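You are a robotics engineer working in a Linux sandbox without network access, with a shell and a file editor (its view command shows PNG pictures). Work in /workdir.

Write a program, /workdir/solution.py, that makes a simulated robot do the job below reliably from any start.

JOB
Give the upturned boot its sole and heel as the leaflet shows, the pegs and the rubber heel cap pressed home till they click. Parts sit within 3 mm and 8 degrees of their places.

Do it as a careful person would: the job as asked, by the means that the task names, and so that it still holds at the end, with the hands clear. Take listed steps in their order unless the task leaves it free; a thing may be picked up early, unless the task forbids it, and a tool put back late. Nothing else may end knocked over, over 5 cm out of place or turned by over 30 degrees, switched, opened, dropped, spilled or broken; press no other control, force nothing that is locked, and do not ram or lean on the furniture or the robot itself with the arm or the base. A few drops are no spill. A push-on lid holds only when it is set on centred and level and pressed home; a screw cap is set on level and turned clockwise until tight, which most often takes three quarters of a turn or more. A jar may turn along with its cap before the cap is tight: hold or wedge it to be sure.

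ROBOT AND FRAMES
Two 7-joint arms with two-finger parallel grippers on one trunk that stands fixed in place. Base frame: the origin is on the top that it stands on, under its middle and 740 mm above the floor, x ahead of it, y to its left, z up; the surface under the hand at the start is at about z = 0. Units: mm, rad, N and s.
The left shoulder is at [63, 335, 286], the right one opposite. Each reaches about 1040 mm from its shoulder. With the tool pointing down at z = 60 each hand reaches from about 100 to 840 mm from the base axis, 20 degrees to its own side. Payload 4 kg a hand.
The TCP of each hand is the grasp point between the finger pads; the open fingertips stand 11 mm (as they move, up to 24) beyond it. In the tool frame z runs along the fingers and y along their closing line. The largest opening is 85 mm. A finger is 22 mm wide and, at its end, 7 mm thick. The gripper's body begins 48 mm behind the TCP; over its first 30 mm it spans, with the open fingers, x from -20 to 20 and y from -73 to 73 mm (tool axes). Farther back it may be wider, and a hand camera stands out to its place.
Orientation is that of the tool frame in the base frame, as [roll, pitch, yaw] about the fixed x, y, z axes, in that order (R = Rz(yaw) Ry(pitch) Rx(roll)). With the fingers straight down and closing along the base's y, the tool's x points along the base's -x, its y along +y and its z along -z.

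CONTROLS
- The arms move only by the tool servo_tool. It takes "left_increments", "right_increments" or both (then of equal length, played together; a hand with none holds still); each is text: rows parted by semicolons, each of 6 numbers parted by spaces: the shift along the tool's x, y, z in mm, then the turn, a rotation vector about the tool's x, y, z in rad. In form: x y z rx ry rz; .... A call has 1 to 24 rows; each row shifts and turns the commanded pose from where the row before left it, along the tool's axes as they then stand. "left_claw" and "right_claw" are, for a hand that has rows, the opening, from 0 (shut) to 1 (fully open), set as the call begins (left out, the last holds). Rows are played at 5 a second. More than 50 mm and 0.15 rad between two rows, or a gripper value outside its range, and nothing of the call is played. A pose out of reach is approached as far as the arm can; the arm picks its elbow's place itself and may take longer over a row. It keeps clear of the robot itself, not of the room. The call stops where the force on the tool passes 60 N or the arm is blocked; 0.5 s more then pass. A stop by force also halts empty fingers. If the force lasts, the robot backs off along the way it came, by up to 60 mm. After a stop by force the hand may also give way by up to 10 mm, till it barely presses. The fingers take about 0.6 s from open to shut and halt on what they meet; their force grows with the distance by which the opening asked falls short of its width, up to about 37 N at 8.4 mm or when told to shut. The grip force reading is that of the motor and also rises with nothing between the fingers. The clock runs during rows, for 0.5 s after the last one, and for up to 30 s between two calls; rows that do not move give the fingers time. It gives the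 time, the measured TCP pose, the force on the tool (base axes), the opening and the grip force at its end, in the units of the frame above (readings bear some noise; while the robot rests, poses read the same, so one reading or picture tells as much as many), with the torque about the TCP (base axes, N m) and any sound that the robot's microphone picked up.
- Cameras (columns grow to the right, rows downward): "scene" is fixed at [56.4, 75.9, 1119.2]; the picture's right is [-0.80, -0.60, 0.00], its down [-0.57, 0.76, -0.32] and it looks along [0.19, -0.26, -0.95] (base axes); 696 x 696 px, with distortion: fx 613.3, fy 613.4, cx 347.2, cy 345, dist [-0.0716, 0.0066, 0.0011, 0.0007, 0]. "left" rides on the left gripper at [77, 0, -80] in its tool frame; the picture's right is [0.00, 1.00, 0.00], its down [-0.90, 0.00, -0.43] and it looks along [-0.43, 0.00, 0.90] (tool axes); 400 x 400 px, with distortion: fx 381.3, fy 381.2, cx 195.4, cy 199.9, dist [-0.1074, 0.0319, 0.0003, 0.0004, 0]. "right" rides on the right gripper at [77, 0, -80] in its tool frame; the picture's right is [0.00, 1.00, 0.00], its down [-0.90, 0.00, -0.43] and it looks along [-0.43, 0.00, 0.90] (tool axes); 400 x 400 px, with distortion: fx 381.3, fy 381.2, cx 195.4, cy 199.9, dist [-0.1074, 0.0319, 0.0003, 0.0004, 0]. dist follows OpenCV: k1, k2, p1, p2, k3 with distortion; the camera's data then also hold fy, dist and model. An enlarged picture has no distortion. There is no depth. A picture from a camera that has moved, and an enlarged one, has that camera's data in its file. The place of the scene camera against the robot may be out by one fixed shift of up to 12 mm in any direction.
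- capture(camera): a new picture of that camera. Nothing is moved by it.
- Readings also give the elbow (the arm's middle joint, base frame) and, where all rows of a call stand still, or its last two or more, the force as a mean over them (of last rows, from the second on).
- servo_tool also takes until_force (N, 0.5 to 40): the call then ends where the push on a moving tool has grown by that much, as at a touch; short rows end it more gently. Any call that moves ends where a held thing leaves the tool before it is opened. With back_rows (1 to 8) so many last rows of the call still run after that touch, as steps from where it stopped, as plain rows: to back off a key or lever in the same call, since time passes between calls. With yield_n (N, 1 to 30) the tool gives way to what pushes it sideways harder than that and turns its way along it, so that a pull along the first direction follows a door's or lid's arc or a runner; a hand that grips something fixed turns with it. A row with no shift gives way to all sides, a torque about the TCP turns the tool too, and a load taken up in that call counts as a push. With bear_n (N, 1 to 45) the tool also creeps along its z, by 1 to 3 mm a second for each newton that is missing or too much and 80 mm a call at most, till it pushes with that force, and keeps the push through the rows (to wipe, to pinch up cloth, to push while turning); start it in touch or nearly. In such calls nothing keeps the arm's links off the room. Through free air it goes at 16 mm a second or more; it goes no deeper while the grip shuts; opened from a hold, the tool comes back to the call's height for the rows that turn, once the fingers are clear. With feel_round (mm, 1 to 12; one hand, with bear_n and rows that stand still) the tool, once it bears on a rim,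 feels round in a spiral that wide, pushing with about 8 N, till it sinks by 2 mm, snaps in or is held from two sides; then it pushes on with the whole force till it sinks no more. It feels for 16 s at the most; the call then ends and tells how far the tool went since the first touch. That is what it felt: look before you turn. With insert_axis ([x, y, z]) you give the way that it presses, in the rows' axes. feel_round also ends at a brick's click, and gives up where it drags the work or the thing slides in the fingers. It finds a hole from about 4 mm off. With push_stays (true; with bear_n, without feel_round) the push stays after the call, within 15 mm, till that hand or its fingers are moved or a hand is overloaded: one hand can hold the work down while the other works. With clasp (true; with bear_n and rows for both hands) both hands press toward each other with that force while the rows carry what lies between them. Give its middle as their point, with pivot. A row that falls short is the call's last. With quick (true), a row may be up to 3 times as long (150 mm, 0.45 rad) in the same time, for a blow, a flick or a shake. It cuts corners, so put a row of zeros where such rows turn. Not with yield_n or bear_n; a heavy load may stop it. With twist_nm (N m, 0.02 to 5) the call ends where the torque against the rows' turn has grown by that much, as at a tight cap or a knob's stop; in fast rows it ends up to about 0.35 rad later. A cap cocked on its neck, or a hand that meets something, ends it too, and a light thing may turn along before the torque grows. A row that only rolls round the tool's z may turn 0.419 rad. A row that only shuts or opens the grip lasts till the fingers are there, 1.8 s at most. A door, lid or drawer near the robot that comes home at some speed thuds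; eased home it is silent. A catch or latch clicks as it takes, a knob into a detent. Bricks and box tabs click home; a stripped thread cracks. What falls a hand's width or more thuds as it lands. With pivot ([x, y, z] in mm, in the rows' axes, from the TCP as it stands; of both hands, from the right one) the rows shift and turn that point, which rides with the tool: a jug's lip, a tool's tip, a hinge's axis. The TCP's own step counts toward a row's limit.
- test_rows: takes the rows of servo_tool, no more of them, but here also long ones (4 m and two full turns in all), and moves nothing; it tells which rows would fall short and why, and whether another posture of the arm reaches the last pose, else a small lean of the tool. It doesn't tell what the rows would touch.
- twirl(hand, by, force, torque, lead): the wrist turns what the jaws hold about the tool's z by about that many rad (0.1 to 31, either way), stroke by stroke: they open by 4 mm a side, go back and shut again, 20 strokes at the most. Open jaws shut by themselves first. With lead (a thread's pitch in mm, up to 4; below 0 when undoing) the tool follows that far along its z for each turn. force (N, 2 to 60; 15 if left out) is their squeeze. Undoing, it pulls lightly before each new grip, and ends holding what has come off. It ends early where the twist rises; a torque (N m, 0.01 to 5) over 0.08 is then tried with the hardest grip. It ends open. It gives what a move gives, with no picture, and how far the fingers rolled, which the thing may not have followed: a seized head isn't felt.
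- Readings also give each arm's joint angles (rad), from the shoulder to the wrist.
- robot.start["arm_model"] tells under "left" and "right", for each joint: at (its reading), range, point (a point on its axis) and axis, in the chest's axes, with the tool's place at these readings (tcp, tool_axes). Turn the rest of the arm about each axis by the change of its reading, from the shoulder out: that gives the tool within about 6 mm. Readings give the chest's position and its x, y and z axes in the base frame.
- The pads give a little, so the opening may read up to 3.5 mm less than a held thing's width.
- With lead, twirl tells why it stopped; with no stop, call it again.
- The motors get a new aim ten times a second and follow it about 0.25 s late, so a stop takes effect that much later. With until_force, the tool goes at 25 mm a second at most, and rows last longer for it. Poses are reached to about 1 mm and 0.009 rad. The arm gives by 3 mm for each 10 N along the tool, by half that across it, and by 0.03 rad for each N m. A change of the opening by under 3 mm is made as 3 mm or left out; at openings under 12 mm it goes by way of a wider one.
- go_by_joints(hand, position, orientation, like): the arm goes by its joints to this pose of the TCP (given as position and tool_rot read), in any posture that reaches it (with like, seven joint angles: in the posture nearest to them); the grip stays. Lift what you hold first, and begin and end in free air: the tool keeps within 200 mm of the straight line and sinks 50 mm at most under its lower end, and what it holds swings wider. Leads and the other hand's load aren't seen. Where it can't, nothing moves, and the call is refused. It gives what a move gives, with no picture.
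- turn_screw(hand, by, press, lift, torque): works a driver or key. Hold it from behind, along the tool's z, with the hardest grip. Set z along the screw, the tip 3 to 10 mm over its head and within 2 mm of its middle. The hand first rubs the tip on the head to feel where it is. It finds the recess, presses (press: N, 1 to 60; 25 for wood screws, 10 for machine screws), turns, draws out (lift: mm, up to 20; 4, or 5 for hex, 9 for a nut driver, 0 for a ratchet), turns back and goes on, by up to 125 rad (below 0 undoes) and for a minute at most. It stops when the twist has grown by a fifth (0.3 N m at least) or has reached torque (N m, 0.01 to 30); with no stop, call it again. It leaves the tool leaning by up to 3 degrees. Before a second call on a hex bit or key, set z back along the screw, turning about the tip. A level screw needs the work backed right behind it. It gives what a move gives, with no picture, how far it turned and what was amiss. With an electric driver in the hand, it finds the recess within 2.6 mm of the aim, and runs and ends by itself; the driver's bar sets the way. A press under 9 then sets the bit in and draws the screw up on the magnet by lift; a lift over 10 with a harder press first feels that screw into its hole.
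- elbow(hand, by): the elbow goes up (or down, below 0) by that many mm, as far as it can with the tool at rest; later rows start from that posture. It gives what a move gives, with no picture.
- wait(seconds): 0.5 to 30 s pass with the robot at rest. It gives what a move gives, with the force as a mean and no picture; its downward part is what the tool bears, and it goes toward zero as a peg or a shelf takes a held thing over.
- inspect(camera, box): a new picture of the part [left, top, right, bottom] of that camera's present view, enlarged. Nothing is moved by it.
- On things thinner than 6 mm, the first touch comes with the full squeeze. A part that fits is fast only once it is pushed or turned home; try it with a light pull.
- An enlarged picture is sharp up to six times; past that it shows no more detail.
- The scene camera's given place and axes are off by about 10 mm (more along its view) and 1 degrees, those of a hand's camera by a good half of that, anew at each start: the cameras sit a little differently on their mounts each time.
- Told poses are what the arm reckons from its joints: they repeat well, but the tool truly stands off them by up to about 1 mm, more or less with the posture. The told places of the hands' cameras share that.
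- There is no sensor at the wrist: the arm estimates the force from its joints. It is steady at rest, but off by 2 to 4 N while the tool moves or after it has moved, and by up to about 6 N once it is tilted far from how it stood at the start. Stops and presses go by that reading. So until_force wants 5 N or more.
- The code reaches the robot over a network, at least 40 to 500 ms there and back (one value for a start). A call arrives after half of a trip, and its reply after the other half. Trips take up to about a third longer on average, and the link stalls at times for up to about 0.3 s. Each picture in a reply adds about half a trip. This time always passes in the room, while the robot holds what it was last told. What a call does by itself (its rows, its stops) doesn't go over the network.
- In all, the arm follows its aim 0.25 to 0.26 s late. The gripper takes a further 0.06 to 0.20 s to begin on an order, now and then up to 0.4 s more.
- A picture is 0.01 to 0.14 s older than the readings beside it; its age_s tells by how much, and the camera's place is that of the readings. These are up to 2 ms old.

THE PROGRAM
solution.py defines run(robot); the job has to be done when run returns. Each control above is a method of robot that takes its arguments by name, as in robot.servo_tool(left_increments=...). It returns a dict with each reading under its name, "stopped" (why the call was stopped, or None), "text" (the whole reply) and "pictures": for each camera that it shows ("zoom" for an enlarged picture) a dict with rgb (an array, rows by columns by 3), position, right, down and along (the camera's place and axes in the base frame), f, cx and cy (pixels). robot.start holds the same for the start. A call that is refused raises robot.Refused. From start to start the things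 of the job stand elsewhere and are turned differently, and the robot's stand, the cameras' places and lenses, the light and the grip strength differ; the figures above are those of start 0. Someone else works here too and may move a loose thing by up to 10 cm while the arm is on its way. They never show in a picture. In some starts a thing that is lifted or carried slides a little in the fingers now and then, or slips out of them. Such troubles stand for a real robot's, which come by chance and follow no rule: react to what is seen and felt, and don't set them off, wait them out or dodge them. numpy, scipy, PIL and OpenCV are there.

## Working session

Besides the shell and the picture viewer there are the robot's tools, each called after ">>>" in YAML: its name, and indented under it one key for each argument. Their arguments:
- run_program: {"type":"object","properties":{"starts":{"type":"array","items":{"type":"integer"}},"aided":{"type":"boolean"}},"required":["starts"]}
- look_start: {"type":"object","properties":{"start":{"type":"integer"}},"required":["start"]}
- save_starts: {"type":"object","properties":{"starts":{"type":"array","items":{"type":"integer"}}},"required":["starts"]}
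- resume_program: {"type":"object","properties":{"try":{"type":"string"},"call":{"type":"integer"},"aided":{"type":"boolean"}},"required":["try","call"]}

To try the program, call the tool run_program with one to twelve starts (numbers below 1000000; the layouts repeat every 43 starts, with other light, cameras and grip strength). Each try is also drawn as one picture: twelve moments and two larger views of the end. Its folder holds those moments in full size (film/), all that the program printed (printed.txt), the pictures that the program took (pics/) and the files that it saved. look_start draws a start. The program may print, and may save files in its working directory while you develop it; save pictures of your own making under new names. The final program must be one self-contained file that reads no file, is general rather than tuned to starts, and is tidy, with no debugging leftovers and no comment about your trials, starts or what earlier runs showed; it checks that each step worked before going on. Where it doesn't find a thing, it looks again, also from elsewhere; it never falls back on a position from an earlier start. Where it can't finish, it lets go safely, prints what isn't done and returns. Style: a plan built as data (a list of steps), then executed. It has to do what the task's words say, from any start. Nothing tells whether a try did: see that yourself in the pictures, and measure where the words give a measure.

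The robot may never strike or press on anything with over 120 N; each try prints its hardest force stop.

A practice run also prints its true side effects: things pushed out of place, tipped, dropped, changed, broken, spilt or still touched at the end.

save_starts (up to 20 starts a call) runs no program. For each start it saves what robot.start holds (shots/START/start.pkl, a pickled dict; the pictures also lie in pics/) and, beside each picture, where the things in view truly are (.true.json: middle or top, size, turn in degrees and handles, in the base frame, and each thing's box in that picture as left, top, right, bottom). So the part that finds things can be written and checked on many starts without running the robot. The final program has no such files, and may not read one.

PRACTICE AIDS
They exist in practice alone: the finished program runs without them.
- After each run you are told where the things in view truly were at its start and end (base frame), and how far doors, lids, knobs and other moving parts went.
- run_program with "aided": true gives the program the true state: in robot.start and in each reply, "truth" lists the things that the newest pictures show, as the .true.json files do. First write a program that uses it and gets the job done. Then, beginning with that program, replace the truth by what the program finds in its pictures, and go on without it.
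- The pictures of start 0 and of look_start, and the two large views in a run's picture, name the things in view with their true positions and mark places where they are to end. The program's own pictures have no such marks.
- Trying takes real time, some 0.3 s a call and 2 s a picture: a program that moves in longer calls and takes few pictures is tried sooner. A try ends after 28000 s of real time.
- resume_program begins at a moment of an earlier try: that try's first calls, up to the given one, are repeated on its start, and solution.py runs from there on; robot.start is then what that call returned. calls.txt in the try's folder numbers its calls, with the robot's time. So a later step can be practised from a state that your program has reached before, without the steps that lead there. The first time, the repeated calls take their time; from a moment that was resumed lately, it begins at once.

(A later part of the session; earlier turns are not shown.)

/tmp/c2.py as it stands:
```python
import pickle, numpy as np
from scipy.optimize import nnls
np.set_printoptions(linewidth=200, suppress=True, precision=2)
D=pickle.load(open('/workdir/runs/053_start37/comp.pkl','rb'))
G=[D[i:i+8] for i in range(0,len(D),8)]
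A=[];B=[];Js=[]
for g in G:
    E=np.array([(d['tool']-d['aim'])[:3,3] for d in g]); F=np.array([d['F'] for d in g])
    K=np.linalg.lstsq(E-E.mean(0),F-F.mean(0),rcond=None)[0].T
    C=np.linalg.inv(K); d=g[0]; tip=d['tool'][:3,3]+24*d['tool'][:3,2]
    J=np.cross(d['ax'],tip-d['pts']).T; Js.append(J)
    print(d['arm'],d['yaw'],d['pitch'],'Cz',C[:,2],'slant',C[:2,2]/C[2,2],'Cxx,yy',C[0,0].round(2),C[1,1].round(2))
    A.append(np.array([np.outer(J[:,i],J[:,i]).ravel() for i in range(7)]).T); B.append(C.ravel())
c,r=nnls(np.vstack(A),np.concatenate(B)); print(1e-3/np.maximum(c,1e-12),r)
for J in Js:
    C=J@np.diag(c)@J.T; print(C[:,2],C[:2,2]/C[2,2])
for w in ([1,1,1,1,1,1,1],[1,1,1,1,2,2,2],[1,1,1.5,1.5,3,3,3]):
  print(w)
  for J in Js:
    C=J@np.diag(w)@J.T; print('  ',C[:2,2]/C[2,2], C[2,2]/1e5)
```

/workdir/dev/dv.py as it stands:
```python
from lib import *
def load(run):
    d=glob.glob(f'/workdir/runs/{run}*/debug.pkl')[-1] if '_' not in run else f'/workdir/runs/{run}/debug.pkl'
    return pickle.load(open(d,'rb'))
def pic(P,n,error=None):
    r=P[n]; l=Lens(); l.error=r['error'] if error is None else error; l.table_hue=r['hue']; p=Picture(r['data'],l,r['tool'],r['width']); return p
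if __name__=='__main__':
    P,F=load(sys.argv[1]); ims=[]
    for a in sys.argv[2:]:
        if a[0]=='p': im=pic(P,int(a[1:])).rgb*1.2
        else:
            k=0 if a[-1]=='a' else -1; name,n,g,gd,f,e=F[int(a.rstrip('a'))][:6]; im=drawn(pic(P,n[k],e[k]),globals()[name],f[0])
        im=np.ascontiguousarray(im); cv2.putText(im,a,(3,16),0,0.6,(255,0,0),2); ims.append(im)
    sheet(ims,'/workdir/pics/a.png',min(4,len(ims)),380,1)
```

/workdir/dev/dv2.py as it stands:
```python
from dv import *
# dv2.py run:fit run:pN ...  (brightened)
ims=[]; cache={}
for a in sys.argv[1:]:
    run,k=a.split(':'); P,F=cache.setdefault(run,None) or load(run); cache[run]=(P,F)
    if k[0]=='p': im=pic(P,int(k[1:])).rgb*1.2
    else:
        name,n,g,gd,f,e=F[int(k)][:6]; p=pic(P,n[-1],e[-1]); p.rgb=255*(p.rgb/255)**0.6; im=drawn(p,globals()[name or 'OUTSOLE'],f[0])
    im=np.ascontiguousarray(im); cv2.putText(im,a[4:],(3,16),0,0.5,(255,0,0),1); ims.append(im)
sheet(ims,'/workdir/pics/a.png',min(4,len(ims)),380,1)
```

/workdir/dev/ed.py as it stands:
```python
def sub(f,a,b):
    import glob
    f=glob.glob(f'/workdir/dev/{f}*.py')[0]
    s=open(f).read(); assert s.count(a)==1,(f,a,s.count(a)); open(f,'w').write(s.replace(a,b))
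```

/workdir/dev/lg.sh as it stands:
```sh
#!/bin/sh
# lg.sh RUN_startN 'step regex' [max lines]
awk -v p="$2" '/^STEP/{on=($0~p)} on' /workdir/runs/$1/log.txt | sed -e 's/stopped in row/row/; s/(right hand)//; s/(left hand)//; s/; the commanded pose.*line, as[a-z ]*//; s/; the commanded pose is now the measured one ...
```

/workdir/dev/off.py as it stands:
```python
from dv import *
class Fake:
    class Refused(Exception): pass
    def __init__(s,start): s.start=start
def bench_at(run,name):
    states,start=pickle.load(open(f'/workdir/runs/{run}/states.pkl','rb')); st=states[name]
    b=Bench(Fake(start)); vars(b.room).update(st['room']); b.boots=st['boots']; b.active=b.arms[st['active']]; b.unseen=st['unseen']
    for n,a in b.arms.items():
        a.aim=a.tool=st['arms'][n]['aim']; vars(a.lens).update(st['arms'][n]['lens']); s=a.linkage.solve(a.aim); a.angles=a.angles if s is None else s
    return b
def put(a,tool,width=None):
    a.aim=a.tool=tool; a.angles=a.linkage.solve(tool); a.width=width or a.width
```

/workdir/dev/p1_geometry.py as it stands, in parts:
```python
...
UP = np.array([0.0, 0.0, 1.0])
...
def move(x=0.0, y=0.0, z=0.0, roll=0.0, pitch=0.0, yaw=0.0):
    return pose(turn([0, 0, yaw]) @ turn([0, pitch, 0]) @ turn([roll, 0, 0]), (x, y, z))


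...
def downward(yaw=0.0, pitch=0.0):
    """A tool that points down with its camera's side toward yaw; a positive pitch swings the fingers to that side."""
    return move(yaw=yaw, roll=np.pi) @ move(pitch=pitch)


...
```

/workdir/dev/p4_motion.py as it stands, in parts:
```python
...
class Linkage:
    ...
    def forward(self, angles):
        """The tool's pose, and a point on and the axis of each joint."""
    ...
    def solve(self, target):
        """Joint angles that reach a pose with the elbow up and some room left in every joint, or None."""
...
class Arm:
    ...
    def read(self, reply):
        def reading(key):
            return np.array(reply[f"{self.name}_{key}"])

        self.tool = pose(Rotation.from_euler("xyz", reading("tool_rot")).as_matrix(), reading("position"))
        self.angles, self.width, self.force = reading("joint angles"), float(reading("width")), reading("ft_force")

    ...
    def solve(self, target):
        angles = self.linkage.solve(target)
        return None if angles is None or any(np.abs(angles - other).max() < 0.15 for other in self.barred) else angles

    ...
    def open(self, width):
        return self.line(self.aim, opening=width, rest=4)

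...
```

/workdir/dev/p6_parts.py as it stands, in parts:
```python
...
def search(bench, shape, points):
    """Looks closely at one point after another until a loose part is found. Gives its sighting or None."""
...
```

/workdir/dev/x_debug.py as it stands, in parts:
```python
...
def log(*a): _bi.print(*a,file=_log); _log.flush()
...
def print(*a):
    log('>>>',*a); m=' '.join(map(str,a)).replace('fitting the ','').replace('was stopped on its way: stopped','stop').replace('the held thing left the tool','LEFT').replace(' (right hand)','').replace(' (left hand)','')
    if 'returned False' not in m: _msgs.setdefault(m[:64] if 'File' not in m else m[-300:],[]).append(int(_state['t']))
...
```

```bash
cd /workdir; for f in runs/059_start*/log.txt; do echo -n "$(echo $f | cut -c10-17) "; awk '/^STEP/{on=($0~/peg|cap/); if(on) printf " |"} on&&/depth/{printf " d%s",$2} on&&/until_force.: 20.0}/{n++; last=$0} on&&/snap/{match($0,/F\[[^]]*\]/); printf " snap%d",n; n=0} on&&/press/{printf " PRESS"} on&&/pop/{printf " POP"}' $f; echo; done; dev/lg.sh 059_start16 'peg 3' 400 150 | grep -vE "opening" | head -40
```

```text
start12/  | d2.4 snap4 | d2.9 snap4 | d2.8 snap5 | d3.7 snap4
start16/  | d3.4 snap3 | d1.8 snap2 | d3.4 snap3 | d3.4 snap4
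start17/  | d2.6 snap3 | d2.6 snap3 | d3.2 PRESS PRESS PRESS PRESS PRESS PRESS PRESS
start19/  | d3.2 snap4 | d1.6 snap2 | d3.0 snap4 | d4.0 snap4
start2/l  | d3.5 snap2 | d3.7 snap2 | d3.6 snap4 | d3.5 snap3
start21/  | d2.6 snap4 | d2.5 snap4 | d2.1 snap2 | d3.3 snap4
start23/  | d3.6 snap3 | d2.9 snap3 | d2.1 snap3 | d3.6 snap4
start28/  | d2.9 snap4 | d3.5 snap4 | d2.3 snap3 | d3.1 snap3
start29/  | d2.6 snap3 | d2.4 snap3 | d3.5 snap2 | d3.8 snap4
start30/  | d3.1 snap4 | d2.4 snap4 | d3.0 snap4
start4/l  | d3.0 snap3 | d3.0 snap3 | d3.3 snap2 | d3.7 snap4
start9/l  | d3.2 snap4 | d2.7 snap4 | d2.1 snap3 | d3.2 snap4
STEP peg 3 call 109
 r travel t241 #110 [117.8 -45.9 182.4] err [-0.68 -0.22 0. -0.21 0.23 -0.04] w14.7/0 F[ 0. -2. 2.] 
 fit39 PEG_BLOCK p[44] (106.49 -77.29 -0.23 | -0.02 -0.24 100.47) sup 0.98 moved [-0.84 -0.37 -0.23 -0.03 -0.24 -1.53]
 fit40 PEG_BLOCK p[45] (106.46 -77.45 -0.43 | -0.72 -0.23 100.48) sup 0.98 moved [-0.15 0.25 -0.2 -0.7 0.01 0.01]
 r travel t254 #115 [343.5 12.8 105. ] err [-0.43 0.15 0.12 -0.04 -0.01 0.09] w84.8/0 F[-0. -3. -1.] 
 r travel t271 #119 [197. -22.8 122.1] err [-0.18 0.2 0.11 0.11 -0. 0.28] w85.1/0 F[ 1. -1. -0.] 
 r travel t276 #123 [ 288.9 -161.6 122.1] err [-0.32 0.11 -0.15 0.1 0.11 -0.03] w85.1/0 F[ 1. -2. 2.] 
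 r travel t279 #125 [ 369.8 -262.8 122.1] err [-0.03 0.01 0.16 0.01 -0.18 -0.27] w85.1/0 F[2. 0. 1.] 
 r travel t283 #128 [138.7 -66.8 125.9] err [-0.07 0.14 0.19 -0.21 -0.11 0.09] w85.1/0 F[ 1. -3. 3.] 
 l travel t291 #131 [158.5 -37.1 660. ] err [ 0.04 0.11 0.3 0.13 -0.18 -0.13] w85.1/0 F[ 4. -2. 2.] 
 route right None cpu 4.4
 route left 5 cpu 1.1
 route left 5 cpu 1.5
 l travel t309 #136 [-112.2 221.9 226.2] err [ 0.14 -0.22 -0.04 -0.15 -0.23 -0.17] w85.1/0 F[ 2. -0. 1.] 
 r travel t314 #138 [ 320.9 -260.1 330. ] err [-0.38 -0.12 0.2 0.21 0.12 0.33] w85.1/0 F[-0. -2. 0.] 
 l travel t318 #139 [-244.1 -67.8 226.2] err [-0.32 -0.08 0.45 -0. 0.29 -0.26] w85.1/0 F[2. 2. 1.] 
 route left None cpu 6.2
 route left None cpu 7.6
 route left None cpu 6.9
 route left None cpu 7.8
 l travel t345 #141 [-56.8 357.9 261.6] err [ 0.02 -0.1 0.38 0.02 0.34 0.08] w85.1/0 F[ 3. -2. -1.] 
 route left None cpu 6.2
 route left 6 cpu 3.5
 route left 6 cpu 3.6
 l travel t376 #148 [491.2 433.2 269.8] err [ 0.15 0.13 0.33 -0.21 0. -0.01] w85.1/0 F[ 2. 0. -1.] 
 route left 5 cpu 1.3
 route left 5 cpu 1.2
 l travel t415 #154 [-212.4 218.2 282.1] err [ 0.19 -0.03 -0.12 0.06 -0.12 -0.26] w85.1/0 F[ 3. 1. -0.] 
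 r travel t418 #156 [158.5 37.1 660. ] err [-0.37 -0.33 0.22 -0.24 -0.01 0.18] w85.1/0 F[-1. -2. -0.] 
>>> refused
 REFUSED the left arm refused a move: it found no way there; nothing moved (-212.50 218.10 282.30 | 179.97 -19.88 -164.73) [ 2.59 -0.24 -0.07 2.2 -0.1
 l line t420 #157 [-218. 156.3 283.7] err [-0. -0.4 0.19 -0.01 0.05 -0.07] w85.1/0 F[ 3. -0. 0.] 
 l line t422 #158 [-215.7 90.1 282.3] err [ 0.15 -0.21 0.74 -0.39 -0.05 -0.04] w85.1/0 F[ 4. -1. 0.] 
 l line t424 #159 [-204.9 21.8 278.9] err [ 0.13 -0.35 0.57 -0.18 0. -0.06] w85.1/0 F[3. 1. 2.] 
 l line t425 #160 [-185.8 -46.8 274.4] err [ 0.22 0.19 -0.19 0.09 -0.2 0.01] w85.1/0 F[4. 1. 1.] 
 l line t427 #161 [-158.6 -113.8 269.5] err [-0.19 0.46 0.32 -0.09 -0.06 -0.12] w85.1/0 F[ 4. -0. 1.] 
 l line t428 #162 [-124.5 -177.8 265.1] err [ 0.51 0.16 0.64 -0.06 -0.02 -0.14] w85.1/0 F[ 4. -1. -0.] 
 l line t430 #163 [ -84.8 -237.2 261.6] err [-0.03 0.34 0.21 -0.02 -0.18 0.07] w85.1/0 F[3. 1. 0.] 
 l travel t430 #163 [ -84.8 -237.2 261.6] err [-0.03 0.34 0.21 -0.02 -0.18 0.07] w85.1/0 F[3. 1. 0.] 
 l travel t433 #165 [-328.2 373.9 226.2] err [-0.73 -0.15 -0.15 0.24 0.18 0.1 ] w85.1/0 F[ 2. -2. -0.] 
```

```bash
cd /workdir/dev; dev_=1; ../dev/lg.sh 059_start30 'midsole' 400 120 | tail -2; python3 dv2.py 059_start17:34 059_start17:35 059_start30:38 059_start30:p$(../dev/lg.sh 059_start30 'midsole' 400 120 | tail -1 | sed 's/.*p\[\([0-9]*\)\].*/\1/') 059_start16:p44 059_start16:p45 059_start17:p37 059_start30:p36
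cat > /tmp/c3.py <<'E'
exec(open('/tmp/c2.py').read().split('c,r=')[0].replace("    print(d['arm']","    0 and print(d['arm']"))
import sys; sys.path.insert(0,'/workdir/dev')
from off import *
for groups in ([[0,1,2,3],[4,5,6]],[[0],[1],[2],[3],[4],[5]]):
    AA=np.vstack(A); M=np.c_[np.array([AA[:,g].sum(1) for g in groups]).T,np.tile(np.eye(3).ravel(),len(A))]
    c,r=nnls(M,np.concatenate(B)); print(c*1e6,r)
    w=np.zeros(7)
    for g,v in zip(groups,c): w[g]=v
    for J,b_ in zip(Js,B):
        C=J@np.diag(w)@J.T+c[-1]*np.eye(3); print('  ',C[:,2],b_.reshape(3,3)[:,2])
    b=bench_at('059_start30','peg 3'); a=b.right
    for R in (300,400,500,560,620,680):
        t=move(63+R*0.45,-335+R*0.893,175)@downward(0); q=a.linkage.solve(t); _,p,ax=a.linkage.forward(q)
        J=np.cross(ax,t[:3,3]-24*UP-p).T; C=J@np.diag(w)@J.T+c[-1]*np.eye(3); print(R,(C[:2,2]@[0.45,0.893]/C[2,2]).round(2),C[2,2].round(2))
E
python3 /tmp/c3.py
```

```text
 r line t420 #196 [317.2 212.1 209.5] err [ 0.18 -0.31 -0.39 -0.12 -0.28 -0.08] w59.7/0 F[-1. 2. -2.] 
 fit62 MIDSOLE p[60] (317.85 225.17 142.09 | -0.17 -0.31 -90.32) sup 0.87 moved [ 0.62 0.41 -0.1 -0.17 -0.31 0.01]
[     0.97      0.51 301060.29] 0.6043777097196148
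   [0.1  0.17 0.62] [0.1  0.17 0.62]
   [0.1  0.17 0.62] [0.06 0.17 0.64]
   [0.15 0.24 0.7 ] [0.18 0.21 0.67]
   [0.03 0.13 0.57] [0.06 0.15 0.58]
   [ 0.13 -0.11  0.47] [ 0.11 -0.1   0.44]
   [ 0.13 -0.11  0.47] [ 0.16 -0.12  0.45]
   [ 0.06 -0.03  0.42] [ 0.02 -0.05  0.39]
   [ 0.03 -0.03  0.43] [ 0.05 -0.04  0.43]
300 0.37 0.44
400 0.35 0.51
500 0.32 0.61
560 0.29 0.68
620 0.27 0.76
680 0.23 0.84
[     1.67      0.87      0.        1.11      1.19      0.15 307065.72] 0.565189539871432
   [0.11 0.18 0.61] [0.1  0.17 0.62]
   [0.11 0.18 0.61] [0.06 0.17 0.64]
   [0.15 0.24 0.69] [0.18 0.21 0.67]
   [0.1  0.13 0.55] [0.06 0.15 0.58]
   [ 0.14 -0.12  0.47] [ 0.11 -0.1   0.44]
   [ 0.14 -0.12  0.47] [ 0.16 -0.12  0.45]
   [ 0.06 -0.08  0.41] [ 0.02 -0.05  0.39]
   [ 0.05 -0.04  0.42] [ 0.05 -0.04  0.43]
300 0.39 0.44
400 0.37 0.51
500 0.34 0.6
560 0.32 0.67
620 0.29 0.74
680 0.25 0.82
```

View /workdir/pics/a.png

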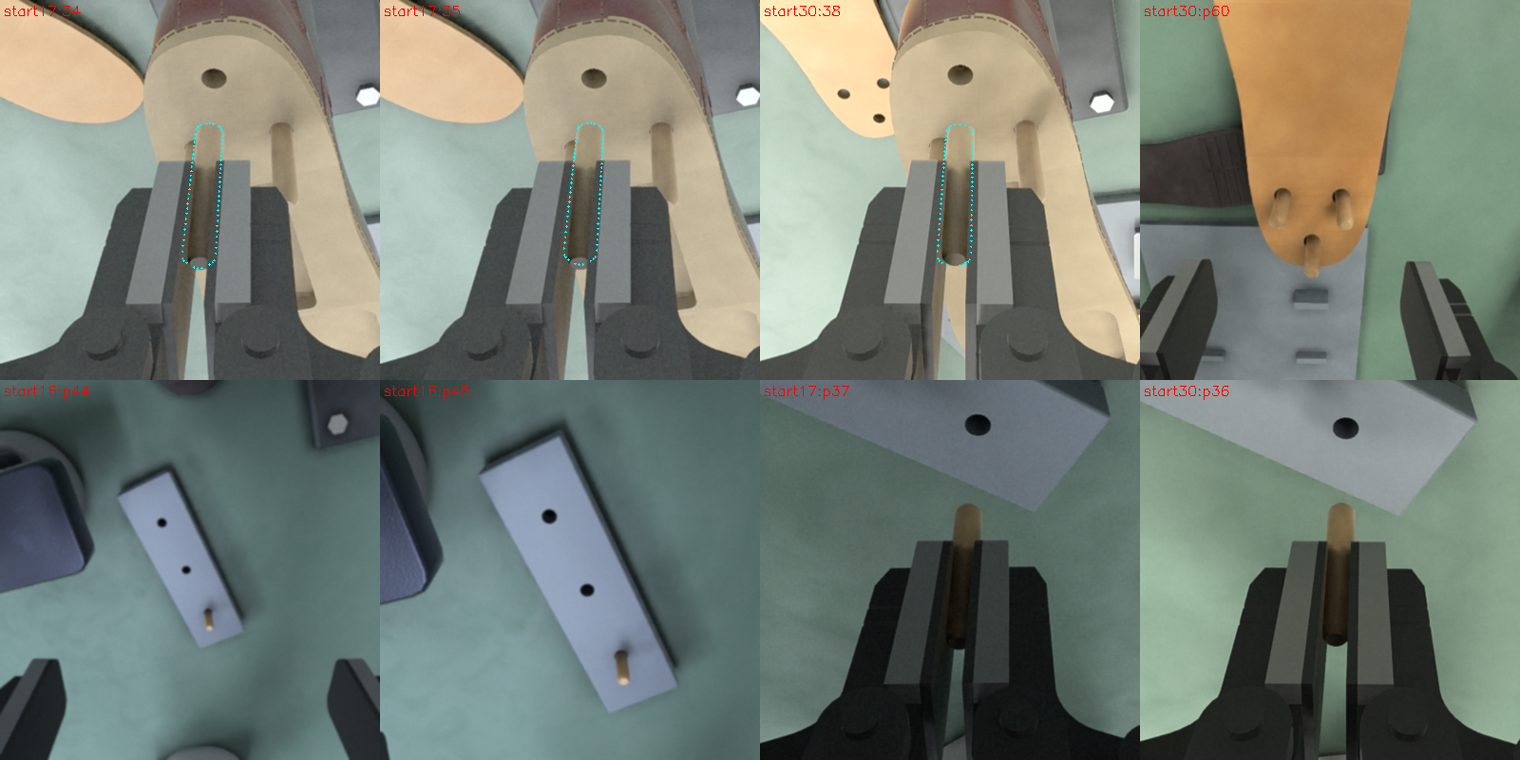

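```bash
cd /workdir; dev/lg.sh 059_start30 'outsole' 400 135 | grep -vE "opening|route|sup 0\.[0-5]" | sed 's/err \[[^]]*\]//; s/moved.*//' | head -90
```

```text
STEP rubber outsole call 197
 r travel t432 #199 [ 250.8 -520.8 330. ]  w59.7/0 F[-2. 1. -1.] 
 l travel t436 #200 [398.3 259.2 193.5]  w85.1/0 F[ 0. -2. 0.] 
 fit63 OUTSOLE p[61] (500.76 259.40 0.46 | -0.53 -1.88 -172.97) sup 0.80 
 fit65 OUTSOLE p[61] (499.50 257.11 -21.52 | 13.75 -17.26 -172.90) sup 0.75 
 fit66 OUTSOLE p[61] (348.09 243.59 -22.00 | -22.79 0.52 4.15) sup 0.61 
 fit67 OUTSOLE p[61] (500.72 259.41 0.73 | -0.69 -1.70 -172.97) sup 0.80 
 fit73 None p[61] (501.11 259.83 2.80 | -9.12 4.83 -173.52) sup 0.61 
 fit75 OUTSOLE p[62] (500.78 259.45 0.31 | -0.13 -1.64 -172.88) sup 0.85 
 grip left (14.00 0.02 19.64 | 180.00 0.00 180.00) pitch 0 cost 0.0 side 1 cpu 0.2
 l travel t441 #203 [488.7 257.8 66.5]  w85.1/0 F[ 1. -1. 1.] 
 fit76 OUTSOLE p[62, 63] (500.87 259.32 -0.27 | 1.29 -1.62 -172.73) sup 0.82 
 l line t444 #206 [488.1 258.7 46. ]  w59.3/0 F[ 0. -1. 2.] u15 
 l line t447 #207 [487.5 258. 22. ]  w59.3/0 F[ 1. -1. 1.] u8 
 l line t450 #209 [487.5 258. 67. ]  w51.1/32 F[ 0. -1. -1.] 
 fit77 OUTSOLE p[64] (499.77 258.85 46.31 | 1.20 2.94 -172.72) sup 0.87 
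 l travel t458 #212 [316.3 214.9 210.7]  w30.4/0 F[ 1. -2. -0.] stopped : the held thing left the to
>>> fitting the rubber outsole: the left arm was stopped on its way: stopped : the held thing left the tool
 l travel t463 #215 [298.8 154.4 336.1]  w30.4/0 F[ 1. -2. 0.] 
 l travel t470 #218 [404. 267.5 161.3]  w85.1/0 F[-0. -2. 0.] 
 fit82 OUTSOLE p[67] (336.22 318.23 -7.95 | 14.04 -1.62 -139.62) sup 0.66 
 fit87 None p[67] (230.32 216.00 13.06 | -1.11 -0.42 47.54) sup 0.88 
 fit93 None p[68] (230.43 216.21 13.07 | -1.23 -0.59 47.39) sup 0.81 
 grip right (5.86 -0.30 22.62 | 180.00 -20.00 0.00) pitch 20 cost 1.5 side -1 cpu 1.3
 l travel t476 #221 [328.6 598.8 660. ]  w85.1/0 F[-0. -2. -0.] 
 r travel t490 #226 [222.7 209.4 77.9]  w59.7/0 F[ 0. 2. -1.] 
 fit94 None p[68, 69] (235.78 216.56 15.41 | -1.98 -1.28 46.95) sup 0.79 
 r line t493 #229 [232.6 215. 60.5]  w56.4/0 F[-1. 0. -0.] u15 
 r line t496 #230 [239.1 220.8 38.2]  w56.4/0 F[-2. 0. -1.] u8 
 r line t501 #233 [232.6 215. 60.5]  w56.8/0 F[ 2. 1. -1.] 
>>> fitting the rubber outsole: it yields, and has to be taken by its middle
 r line t503 #234 [232.6 215. 95.5]  w56.8/0 F[-0. 2. -0.] u15 
 r travel t506 #235 [129.8 -69.1 330. ]  w56.8/0 F[-0. 4. -1.] 
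 l travel t513 #236 [268.8 263.2 192.9]  w85.1/0 F[ 0. -3. -0.] 
 fit95 OUTSOLE p[70] (229.04 228.71 13.73 | 1.63 -1.85 33.98) sup 0.70 
 fit96 OUTSOLE p[70] (343.80 311.67 91.57 | -26.09 33.60 -145.31) sup 0.60 
 fit98 OUTSOLE p[70] (353.21 315.86 -32.52 | -27.39 -16.05 -148.03) sup 0.63 
 fit99 OUTSOLE p[70] (226.95 227.28 9.58 | 4.58 9.01 35.36) sup 0.70 
 fit101 None p[70] (229.53 228.64 14.29 | 0.04 -2.21 35.59) sup 0.85 
 fit102 None p[70] (347.84 314.60 70.77 | -26.51 21.20 -140.65) sup 0.63 
 fit103 None p[70] (229.52 228.62 14.21 | 0.02 -2.27 35.59) sup 0.85 
 fit104 None p[70] (354.75 316.38 -7.41 | -18.74 -4.32 -142.72) sup 0.63 
 fit105 None p[70] (229.55 228.65 14.41 | 0.10 -2.13 35.58) sup 0.85 
 fit107 None p[71] (229.69 228.51 14.09 | -0.99 -2.38 35.69) sup 0.88 
 grip left (164.00 -1.95 14.10 | 180.00 -37.24 180.00) pitch 45 cost 8.7 side -1 cpu 0.2
 r travel t517 #239 [ 250.8 -139. 330. ]  w56.8/0 F[-2. 3. -2.] 
 l travel t533 #241 [383.8 337.9 75.5]  w85.1/0 F[-1. -1. -1.] 
 fit108 None p[71, 72] (229.03 228.17 14.44 | 1.01 -2.18 35.51) sup 0.87 
 l line t537 #244 [374.7 329. 56.3]  w59.3/0 F[-0. -1. -0.] u15 
 l line t539 #245 [363.3 321.3 34.7]  w59.3/0 F[-0. -0. 0.] u8 
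 fit109 None p[73] (228.98 228.24 14.50 | 1.05 -2.16 35.65) sup 0.64 
 fit110 None p[73] (229.10 228.51 13.78 | 1.01 -2.32 35.51) sup 0.65 
 l line t544 #248 [363.3 321.3 79.7]  w0.0/26 F[-1. -0. -1.] 
 fit112 None p[74] (227.41 227.12 55.89 | 1.04 -2.09 35.79) sup 0.65 
 fit113 None p[74] (231.67 233.48 -4.06 | 1.51 -25.83 34.70) sup 0.65 
 fit114 None p[74] (276.19 269.22 -112.62 | 10.52 -80.96 25.29) sup 0.72 
>>> rubber outsole: set_down
 l travel t565 #255 [ 40. 180. 213.9]  w0.0/26 F[ 0. -4. -0.] 
 l line t569 #256 [ 40. 180. 153.9]  w0.0/26 F[-1. -3. 0.] u7 
 l line t573 #258 [-20.8 206.8 214.6]  w59.3/0 F[ 1. -3. -1.] 
>>> rubber outsole: attempt returned False
 l travel t580 #259 [ 74.6 160.3 191.5]  w59.3/0 F[ 0. -2. 1.] 
 l travel t587 #262 [266.1 263.3 193.5]  w85.1/0 F[-0. -4. 1.] 
 fit119 OUTSOLE p[76] (224.03 217.25 11.76 | -2.01 9.59 38.66) sup 0.61 
 fit121 None p[76] (226.41 218.80 14.94 | -1.99 -2.80 39.50) sup 0.87 
 fit123 None p[76] (226.40 218.80 14.91 | -1.96 -2.84 39.50) sup 0.87 
 fit125 None p[76] (226.42 218.81 15.01 | -2.00 -2.75 39.50) sup 0.89 
 fit127 None p[77] (226.32 218.81 14.96 | -1.42 -2.20 39.37) sup 0.90 
 grip left (169.92 -1.95 12.27 | 180.00 -52.24 180.00) pitch 60 cost 8.7 side -1 cpu 0.1
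 l travel t604 #266 [384.5 347.4 74.3]  w85.1/0 F[ 1. -0. -2.] 
 fit128 None p[77, 78] (225.96 218.35 15.68 | -0.98 -2.00 39.34) sup 0.88 
 l line t608 #269 [372.2 336.3 55.5]  w59.3/0 F[ 1. -1. -2.] u15 
 l line t611 #270 [358.1 324.4 33.9]  w59.3/0 F[ 0. -1. -1.] u8 
 fit129 None p[79] (226.42 217.73 16.17 | -1.09 -1.82 39.55) sup 0.69 
 fit130 None p[79] (225.28 219.01 22.14 | -0.92 0.53 39.06) sup 0.64 
 fit131 None p[79] (249.68 231.70 -98.36 | -3.48 -58.87 43.39) sup 0.96 
 l line t616 #273 [358.1 324.4 78.9]  w0.0/23 F[ 0. -1. -3.] 
 fit132 None p[80] (249.26 232.89 -53.97 | -3.62 -59.25 43.22) sup 0.78 
 fit133 None p[80] (250.28 232.61 -54.54 | -4.50 -58.44 44.08) sup 0.81 
 fit134 None p[80] (252.13 235.60 -52.50 | -6.42 -58.73 44.89) sup 0.84 
>>> rubber outsole: set_down
 l travel t628 #276 [190. 240. 157.1]  w0.0/23 F[ 1. 1. -1.] 
 l line t632 #277 [190. 240. 97.1]  w0.0/23 F[ 0. -0. -1.] u7 
 l line t636 #279 [236. 276.1 157.8]  w59.3/0 F[ 1. -1. -3.] 
>>> rubber outsole: attempt returned False
 l travel t642 #281 [145.2 147.2 187. ]  w59.3/0 F[ 1. -0. 0.] 
 l travel t650 #284 [271.4 259.4 193.5]  w85.1/0 F[-1. -2. 1.] 
 fit138 OUTSOLE p[82] (322.40 299.88 -12.09 | 19.12 3.64 -139.15) sup 0.61 
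 fit140 OUTSOLE p[82] (324.10 305.94 65.94 | -20.20 26.94 -136.76) sup 0.63 
 fit141 None p[82] (211.89 201.24 7.13 | -16.65 -10.12 44.18) sup 0.91 
```

```bash
cd /workdir; python3 - <<'E'
import re,glob
for f in sorted(glob.glob('runs/0[45]*_start*/log.txt')):
    on=False; out=[]; g=None
    for l in open(f):
        if l.startswith('STEP'): on='outsole' in l
        if not on: continue
        m=re.match(r'  grip (\w)\w* \((\S+) \S+ \S+ \| .*pitch (\S+) .*side (\S+)',l)
        if m: g=m.groups(); n=0
        if g and "'opening'" in l:
            n+=1
            if n==2:
                w=re.search(r' w(\S+) ',l).group(1); o=re.search(r"'opening': ([\d.]+)",l).group(1)
                out.append('%s x%.0f p%s%s %s>%s'%(g[0],float(g[1]),g[2],' UD' if g[3]=='-1' else '',o,w)); g=None
    if out and f[5:8] in('041','059'): print(f[5:16],' | '.join(out))
E
```

```text
041_start13 l x112 p0 44.8>45.6 | l x79 p0 41.0>40.5 | l x39 p-10 33.7>35.4 | l x79 p0 41.0>41.5 | l x79 p0 41.0>41.1 | l x67 p-10 38.4>40.1
041_start18 l x13 p-10 30.0>33.1 | r x69 p0 38.4>38.9 | l x55 p-10 28.6>32.0
041_start20 l x14 p0 30.0>33.1 | l x79 p0 41.0>43.5
041_start24 l x79 p0 41.0>42.9 | r x79 p0 41.0>41.7 | r x79 p0 41.0>42.9
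041_start26 l x112 p0 44.8>44.9 | l x112 p0 44.8>45.1 | l x77 p20 41.0>40.8 | l x112 p0 44.8>45.1 | l x112 p0 44.8>44.9 | l x112 p0 44.8>44.4 | r x79 p-32 41.0>42.5
041_start27 l x24 p0 32.2>34.3 | l x79 p0 41.0>42.9
041_start36 r x13 p-10 30.0>32.0 | r x79 p0 41.0>41.2 | r x79 p0 41.0>41.2 | r x91 p10 43.1>43.2 | r x57 p0 28.6>32.0 | r x79 p0 41.0>43.2
041_start5/ l x14 p0 30.0>33.2 | r x104 p0 37.7>41.3 | r x79 p0 41.0>61.6 | r x90 p0 43.1>63.3
041_start7/ l x112 p0 44.8>46.8 | l x90 p0 43.1>45.2
059_start12 r x23 p-20 32.2>51.1/26
059_start16 r x14 p0 30.0>32.3/8 | r x79 p0 41.0>43.2/6 | r x14 p0 30.0>50.9/37
059_start19 r x79 p0 41.0>43.2/5
059_start2/ r x14 p0 30.0>32.5/8 | r x57 p0 28.6>32.0/15
059_start21 l x112 p-32 44.8>45.6/4 | r x105 p-10 37.7>40.5/10
059_start23 r x14 p0 30.0>31.9/10 | r x79 p0 41.0>42.4/6
059_start28 l x15 p-10 30.0>33.6/7 | l x79 p0 41.0>44.0/6
059_start29 r x13 p-10 30.0>32.8/6 | r x90 p0 43.1>45.2/5
059_start30 l x14 p0 30.0>51.1/32 | r x6 p20 UD 27.1>27.6/1 | l x164 p45 UD 0.0>0.0/22 | l x170 p60 UD 0.0>0.0/22 | l x170 p60 UD 0.0>0.0/26 | l x170 p60 UD 0.0>0.0/24
059_start4/ l x112 p0 44.8>46.1/5 | l x89 p-10 43.1>43.2/5
059_start9/ l x26 p-32 32.2>34.1/6 | l x79 p-32 41.0>41.3/5
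```

```bash
cd /workdir; dev/lg.sh 059_start23 'midsole' 400 165 | grep -E "grip |u8|opening': [1-4]|>>>|p\[[0-9]*, " | sed 's/moved.*//' | head -36;  dev/lg.sh 059_start2 'midsole' 400 165 | grep -E "grip |u8|>>>|p\[[0-9]*, " | sed 's/moved.*//' | head -12
```

```text
 grip right (15.04 0.02 22.13 | 180.00 20.00 180.00) pitch -20 cost 0.0 side 1 cpu 0.6
 fit50 MIDSOLE p[52, 53] (208.11 268.00 5.44 | -9.32 3.03 77.21) sup 1.00 
 r line t346 #165 [208.2 284.6 27.2] err [-0.45 0.21 -0.15 0.31 0.1 0.09] w58.8/0 F[-0. 1. 1.] u8 
 r line t347 #166 [208.2 284.6 27.2] err [-3.79 1.09 -4.26 0.41 -0.3 0.1 ] w30.0/0 F[-2. 2. 7.] {'opening': 30.0} 
>>> fitting the leather midsole: the fingers did not close on it
 grip right (15.04 0.02 22.13 | 180.00 20.00 180.00) pitch -20 cost 0.0 side 1 cpu 0.5
 fit53 MIDSOLE p[55, 56] (220.75 266.39 6.47 | -11.74 3.12 77.14) sup 0.99 
 r line t402 #183 [219.9 283.2 28. ] err [-0.66 -0.23 0.16 -0.05 -0.12 0.21] w59.5/0 F[-2. -0. -1.] u8 
 r line t404 #184 [219.9 283.2 28. ] err [-2.9 0.25 -4.5 0.09 -0.42 0.16] w30.0/0 F[-2. -0. 7.] {'opening': 30.0} 
>>> fitting the leather midsole: the fingers did not close on it
 grip right (15.04 0.02 22.13 | 180.00 -20.00 0.00) pitch 20 cost 0.0 side 1 cpu 0.6
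 fit56 MIDSOLE p[58, 59] (234.15 265.11 9.01 | -13.61 3.71 80.50) sup 1.00 
 r line t453 #202 [231.7 282.2 29.5] err [ 0.1 0.02 0.67 0.05 -0.12 -0.04] w58.8/0 F[-1. -2. 1.] u8 
 r line t455 #203 [231.7 282.2 29.5] err [ 2.3 -0.16 -2.38 -0.03 0.13 -0.09] w30.0/0 F[-2. -1. 5.] {'opening': 30.0} 
>>> fitting the leather midsole: the fingers did not close on it
 grip right (25.18 -0.21 21.74 | 180.00 -20.00 0.00) pitch 20 cost 0.5 side 1 cpu 0.5
 fit59 MIDSOLE p[61, 62] (246.49 266.83 11.86 | -13.70 4.57 84.10) sup 1.00 
 r line t488 #216 [244.3 294. 31. ] err [-0.16 0.4 -4.47 -0.06 0.03 0.05] w61.9/0 F[ 0. -0. 0.] u8 row 8 : FORCE
>>> fitting the leather midsole: the fingers met something on their way down
 grip right (5.86 -0.16 22.61 | 180.00 -20.00 0.00) pitch 20 cost 1.5 side 1 cpu 0.5
 fit62 MIDSOLE p[64, 65] (246.55 267.46 12.07 | -13.61 4.65 84.07) sup 1.00 
 r line t517 #227 [242.2 275.6 33.5] err [-0.51 -0.2 0.39 -0.13 0.02 0.15] w55.9/0 F[-0. -2. 1.] u8 
 r line t518 #228 [242.2 275.6 33.5] err [ 2.05 -0.45 -2.5 0.01 0.21 0.09] w26.8/1 F[-1. -1. 2.] {'opening': 27.1} 
>>> fitting the leather midsole: the fingers did not close on it
 grip right (5.57 -0.16 21.73 | 180.00 -10.00 0.00) pitch 10 cost 1.5 side 1 cpu 0.1
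 fit65 MIDSOLE p[67, 68] (262.34 274.10 10.88 | 0.43 5.54 110.23) sup 1.00 
 r line t550 #241 [260. 281.4 32. ] err [ 0.07 0.23 -14.67 -0.35 0.35 0.14] w55.9/0 F[-0. -1. 0.] u8 row 6 : FORCE
>>> fitting the leather midsole: the fingers met something on their way down
 grip right (113.24 0.75 27.37 | 180.00 -10.00 0.00) pitch 10 cost 4.0 side 1 cpu 0.6
 fit68 MIDSOLE p[70, 71] (262.40 273.75 11.33 | 0.12 5.52 110.14) sup 0.99 
 r line t574 #252 [222. 381.8 27.7] err [-0.65 -0.06 0.24 0.08 0.1 0.11] w74.0/0 F[1. 0. 1.] u8 
 r line t576 #253 [222. 381.8 27.7] err [-0.55 -0.16 -0.55 -0.04 0.1 0.11] w64.8/44 F[0. 0. 2.] {'opening': 44.8} 
 r line t592 #260 [317.6 13.3 190.5] err [-0.1 0.64 0.06 -0.2 0.05 0.08] w64.8/44 F[ 0. -0. 2.] u8 
 r line t596 #262 [317.8 13.4 172.4] err [-0.78 0.25 0.19 -0.22 0.11 0.1 ] w64.8/44 F[1. 0. 1.] u8 
 grip right (14.66 0.02 21.23 | 180.00 10.00 180.00) pitch -10 cost 0.0 side 1 cpu 0.1
 fit50 MIDSOLE p[52, 53] (225.76 204.99 8.77 | 6.71 5.02 -126.94) sup 1.00 
 r line t347 #165 [213.9 193.3 28.5] err [-0.11 0.08 -5.14 -0.38 -0.01 -0.02] w59.3/0 F[-1. 2. 2.] u8 row 8 : FORCE
>>> fitting the leather midsole: the fingers met something on their way down
 grip right (5.00 -0.16 20.15 | 180.00 0.00 180.00) pitch 0 cost 1.5 side 1 cpu 0.1
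 fit53 MIDSOLE p[55, 56] (226.12 205.02 8.72 | 6.85 4.89 -126.94) sup 1.00 
 r line t364 #175 [220.1 201.2 28.2] err [ 0.14 -0.9 -5.65 -0.06 -0.07 -0.07] w55.9/0 F[-1. 0. 1.] u8 row 8 : FORCE
>>> fitting the leather midsole: the fingers met something on their way down
 grip right (78.81 -0.53 24.38 | 180.00 9.77 180.00) pitch 0 cost 4.0 side 1 cpu 0.4
 fit56 MIDSOLE p[58, 59] (225.55 205.01 8.16 | 6.65 4.80 -126.96) sup 1.00 
 r line t380 #185 [174.4 142.7 25.6] err [ 0.36 -0.35 0.37 0.08 -0.18 -0.08] w69.9/0 F[-1. 0. -2.] u8 
 r line t394 #193 [ 317.5 -153. 185.6] err [ 0.12 0.38 -0.5 -0.14 0.06 0.24] w61.6/34 F[-2. 2. 0.] u8 
```

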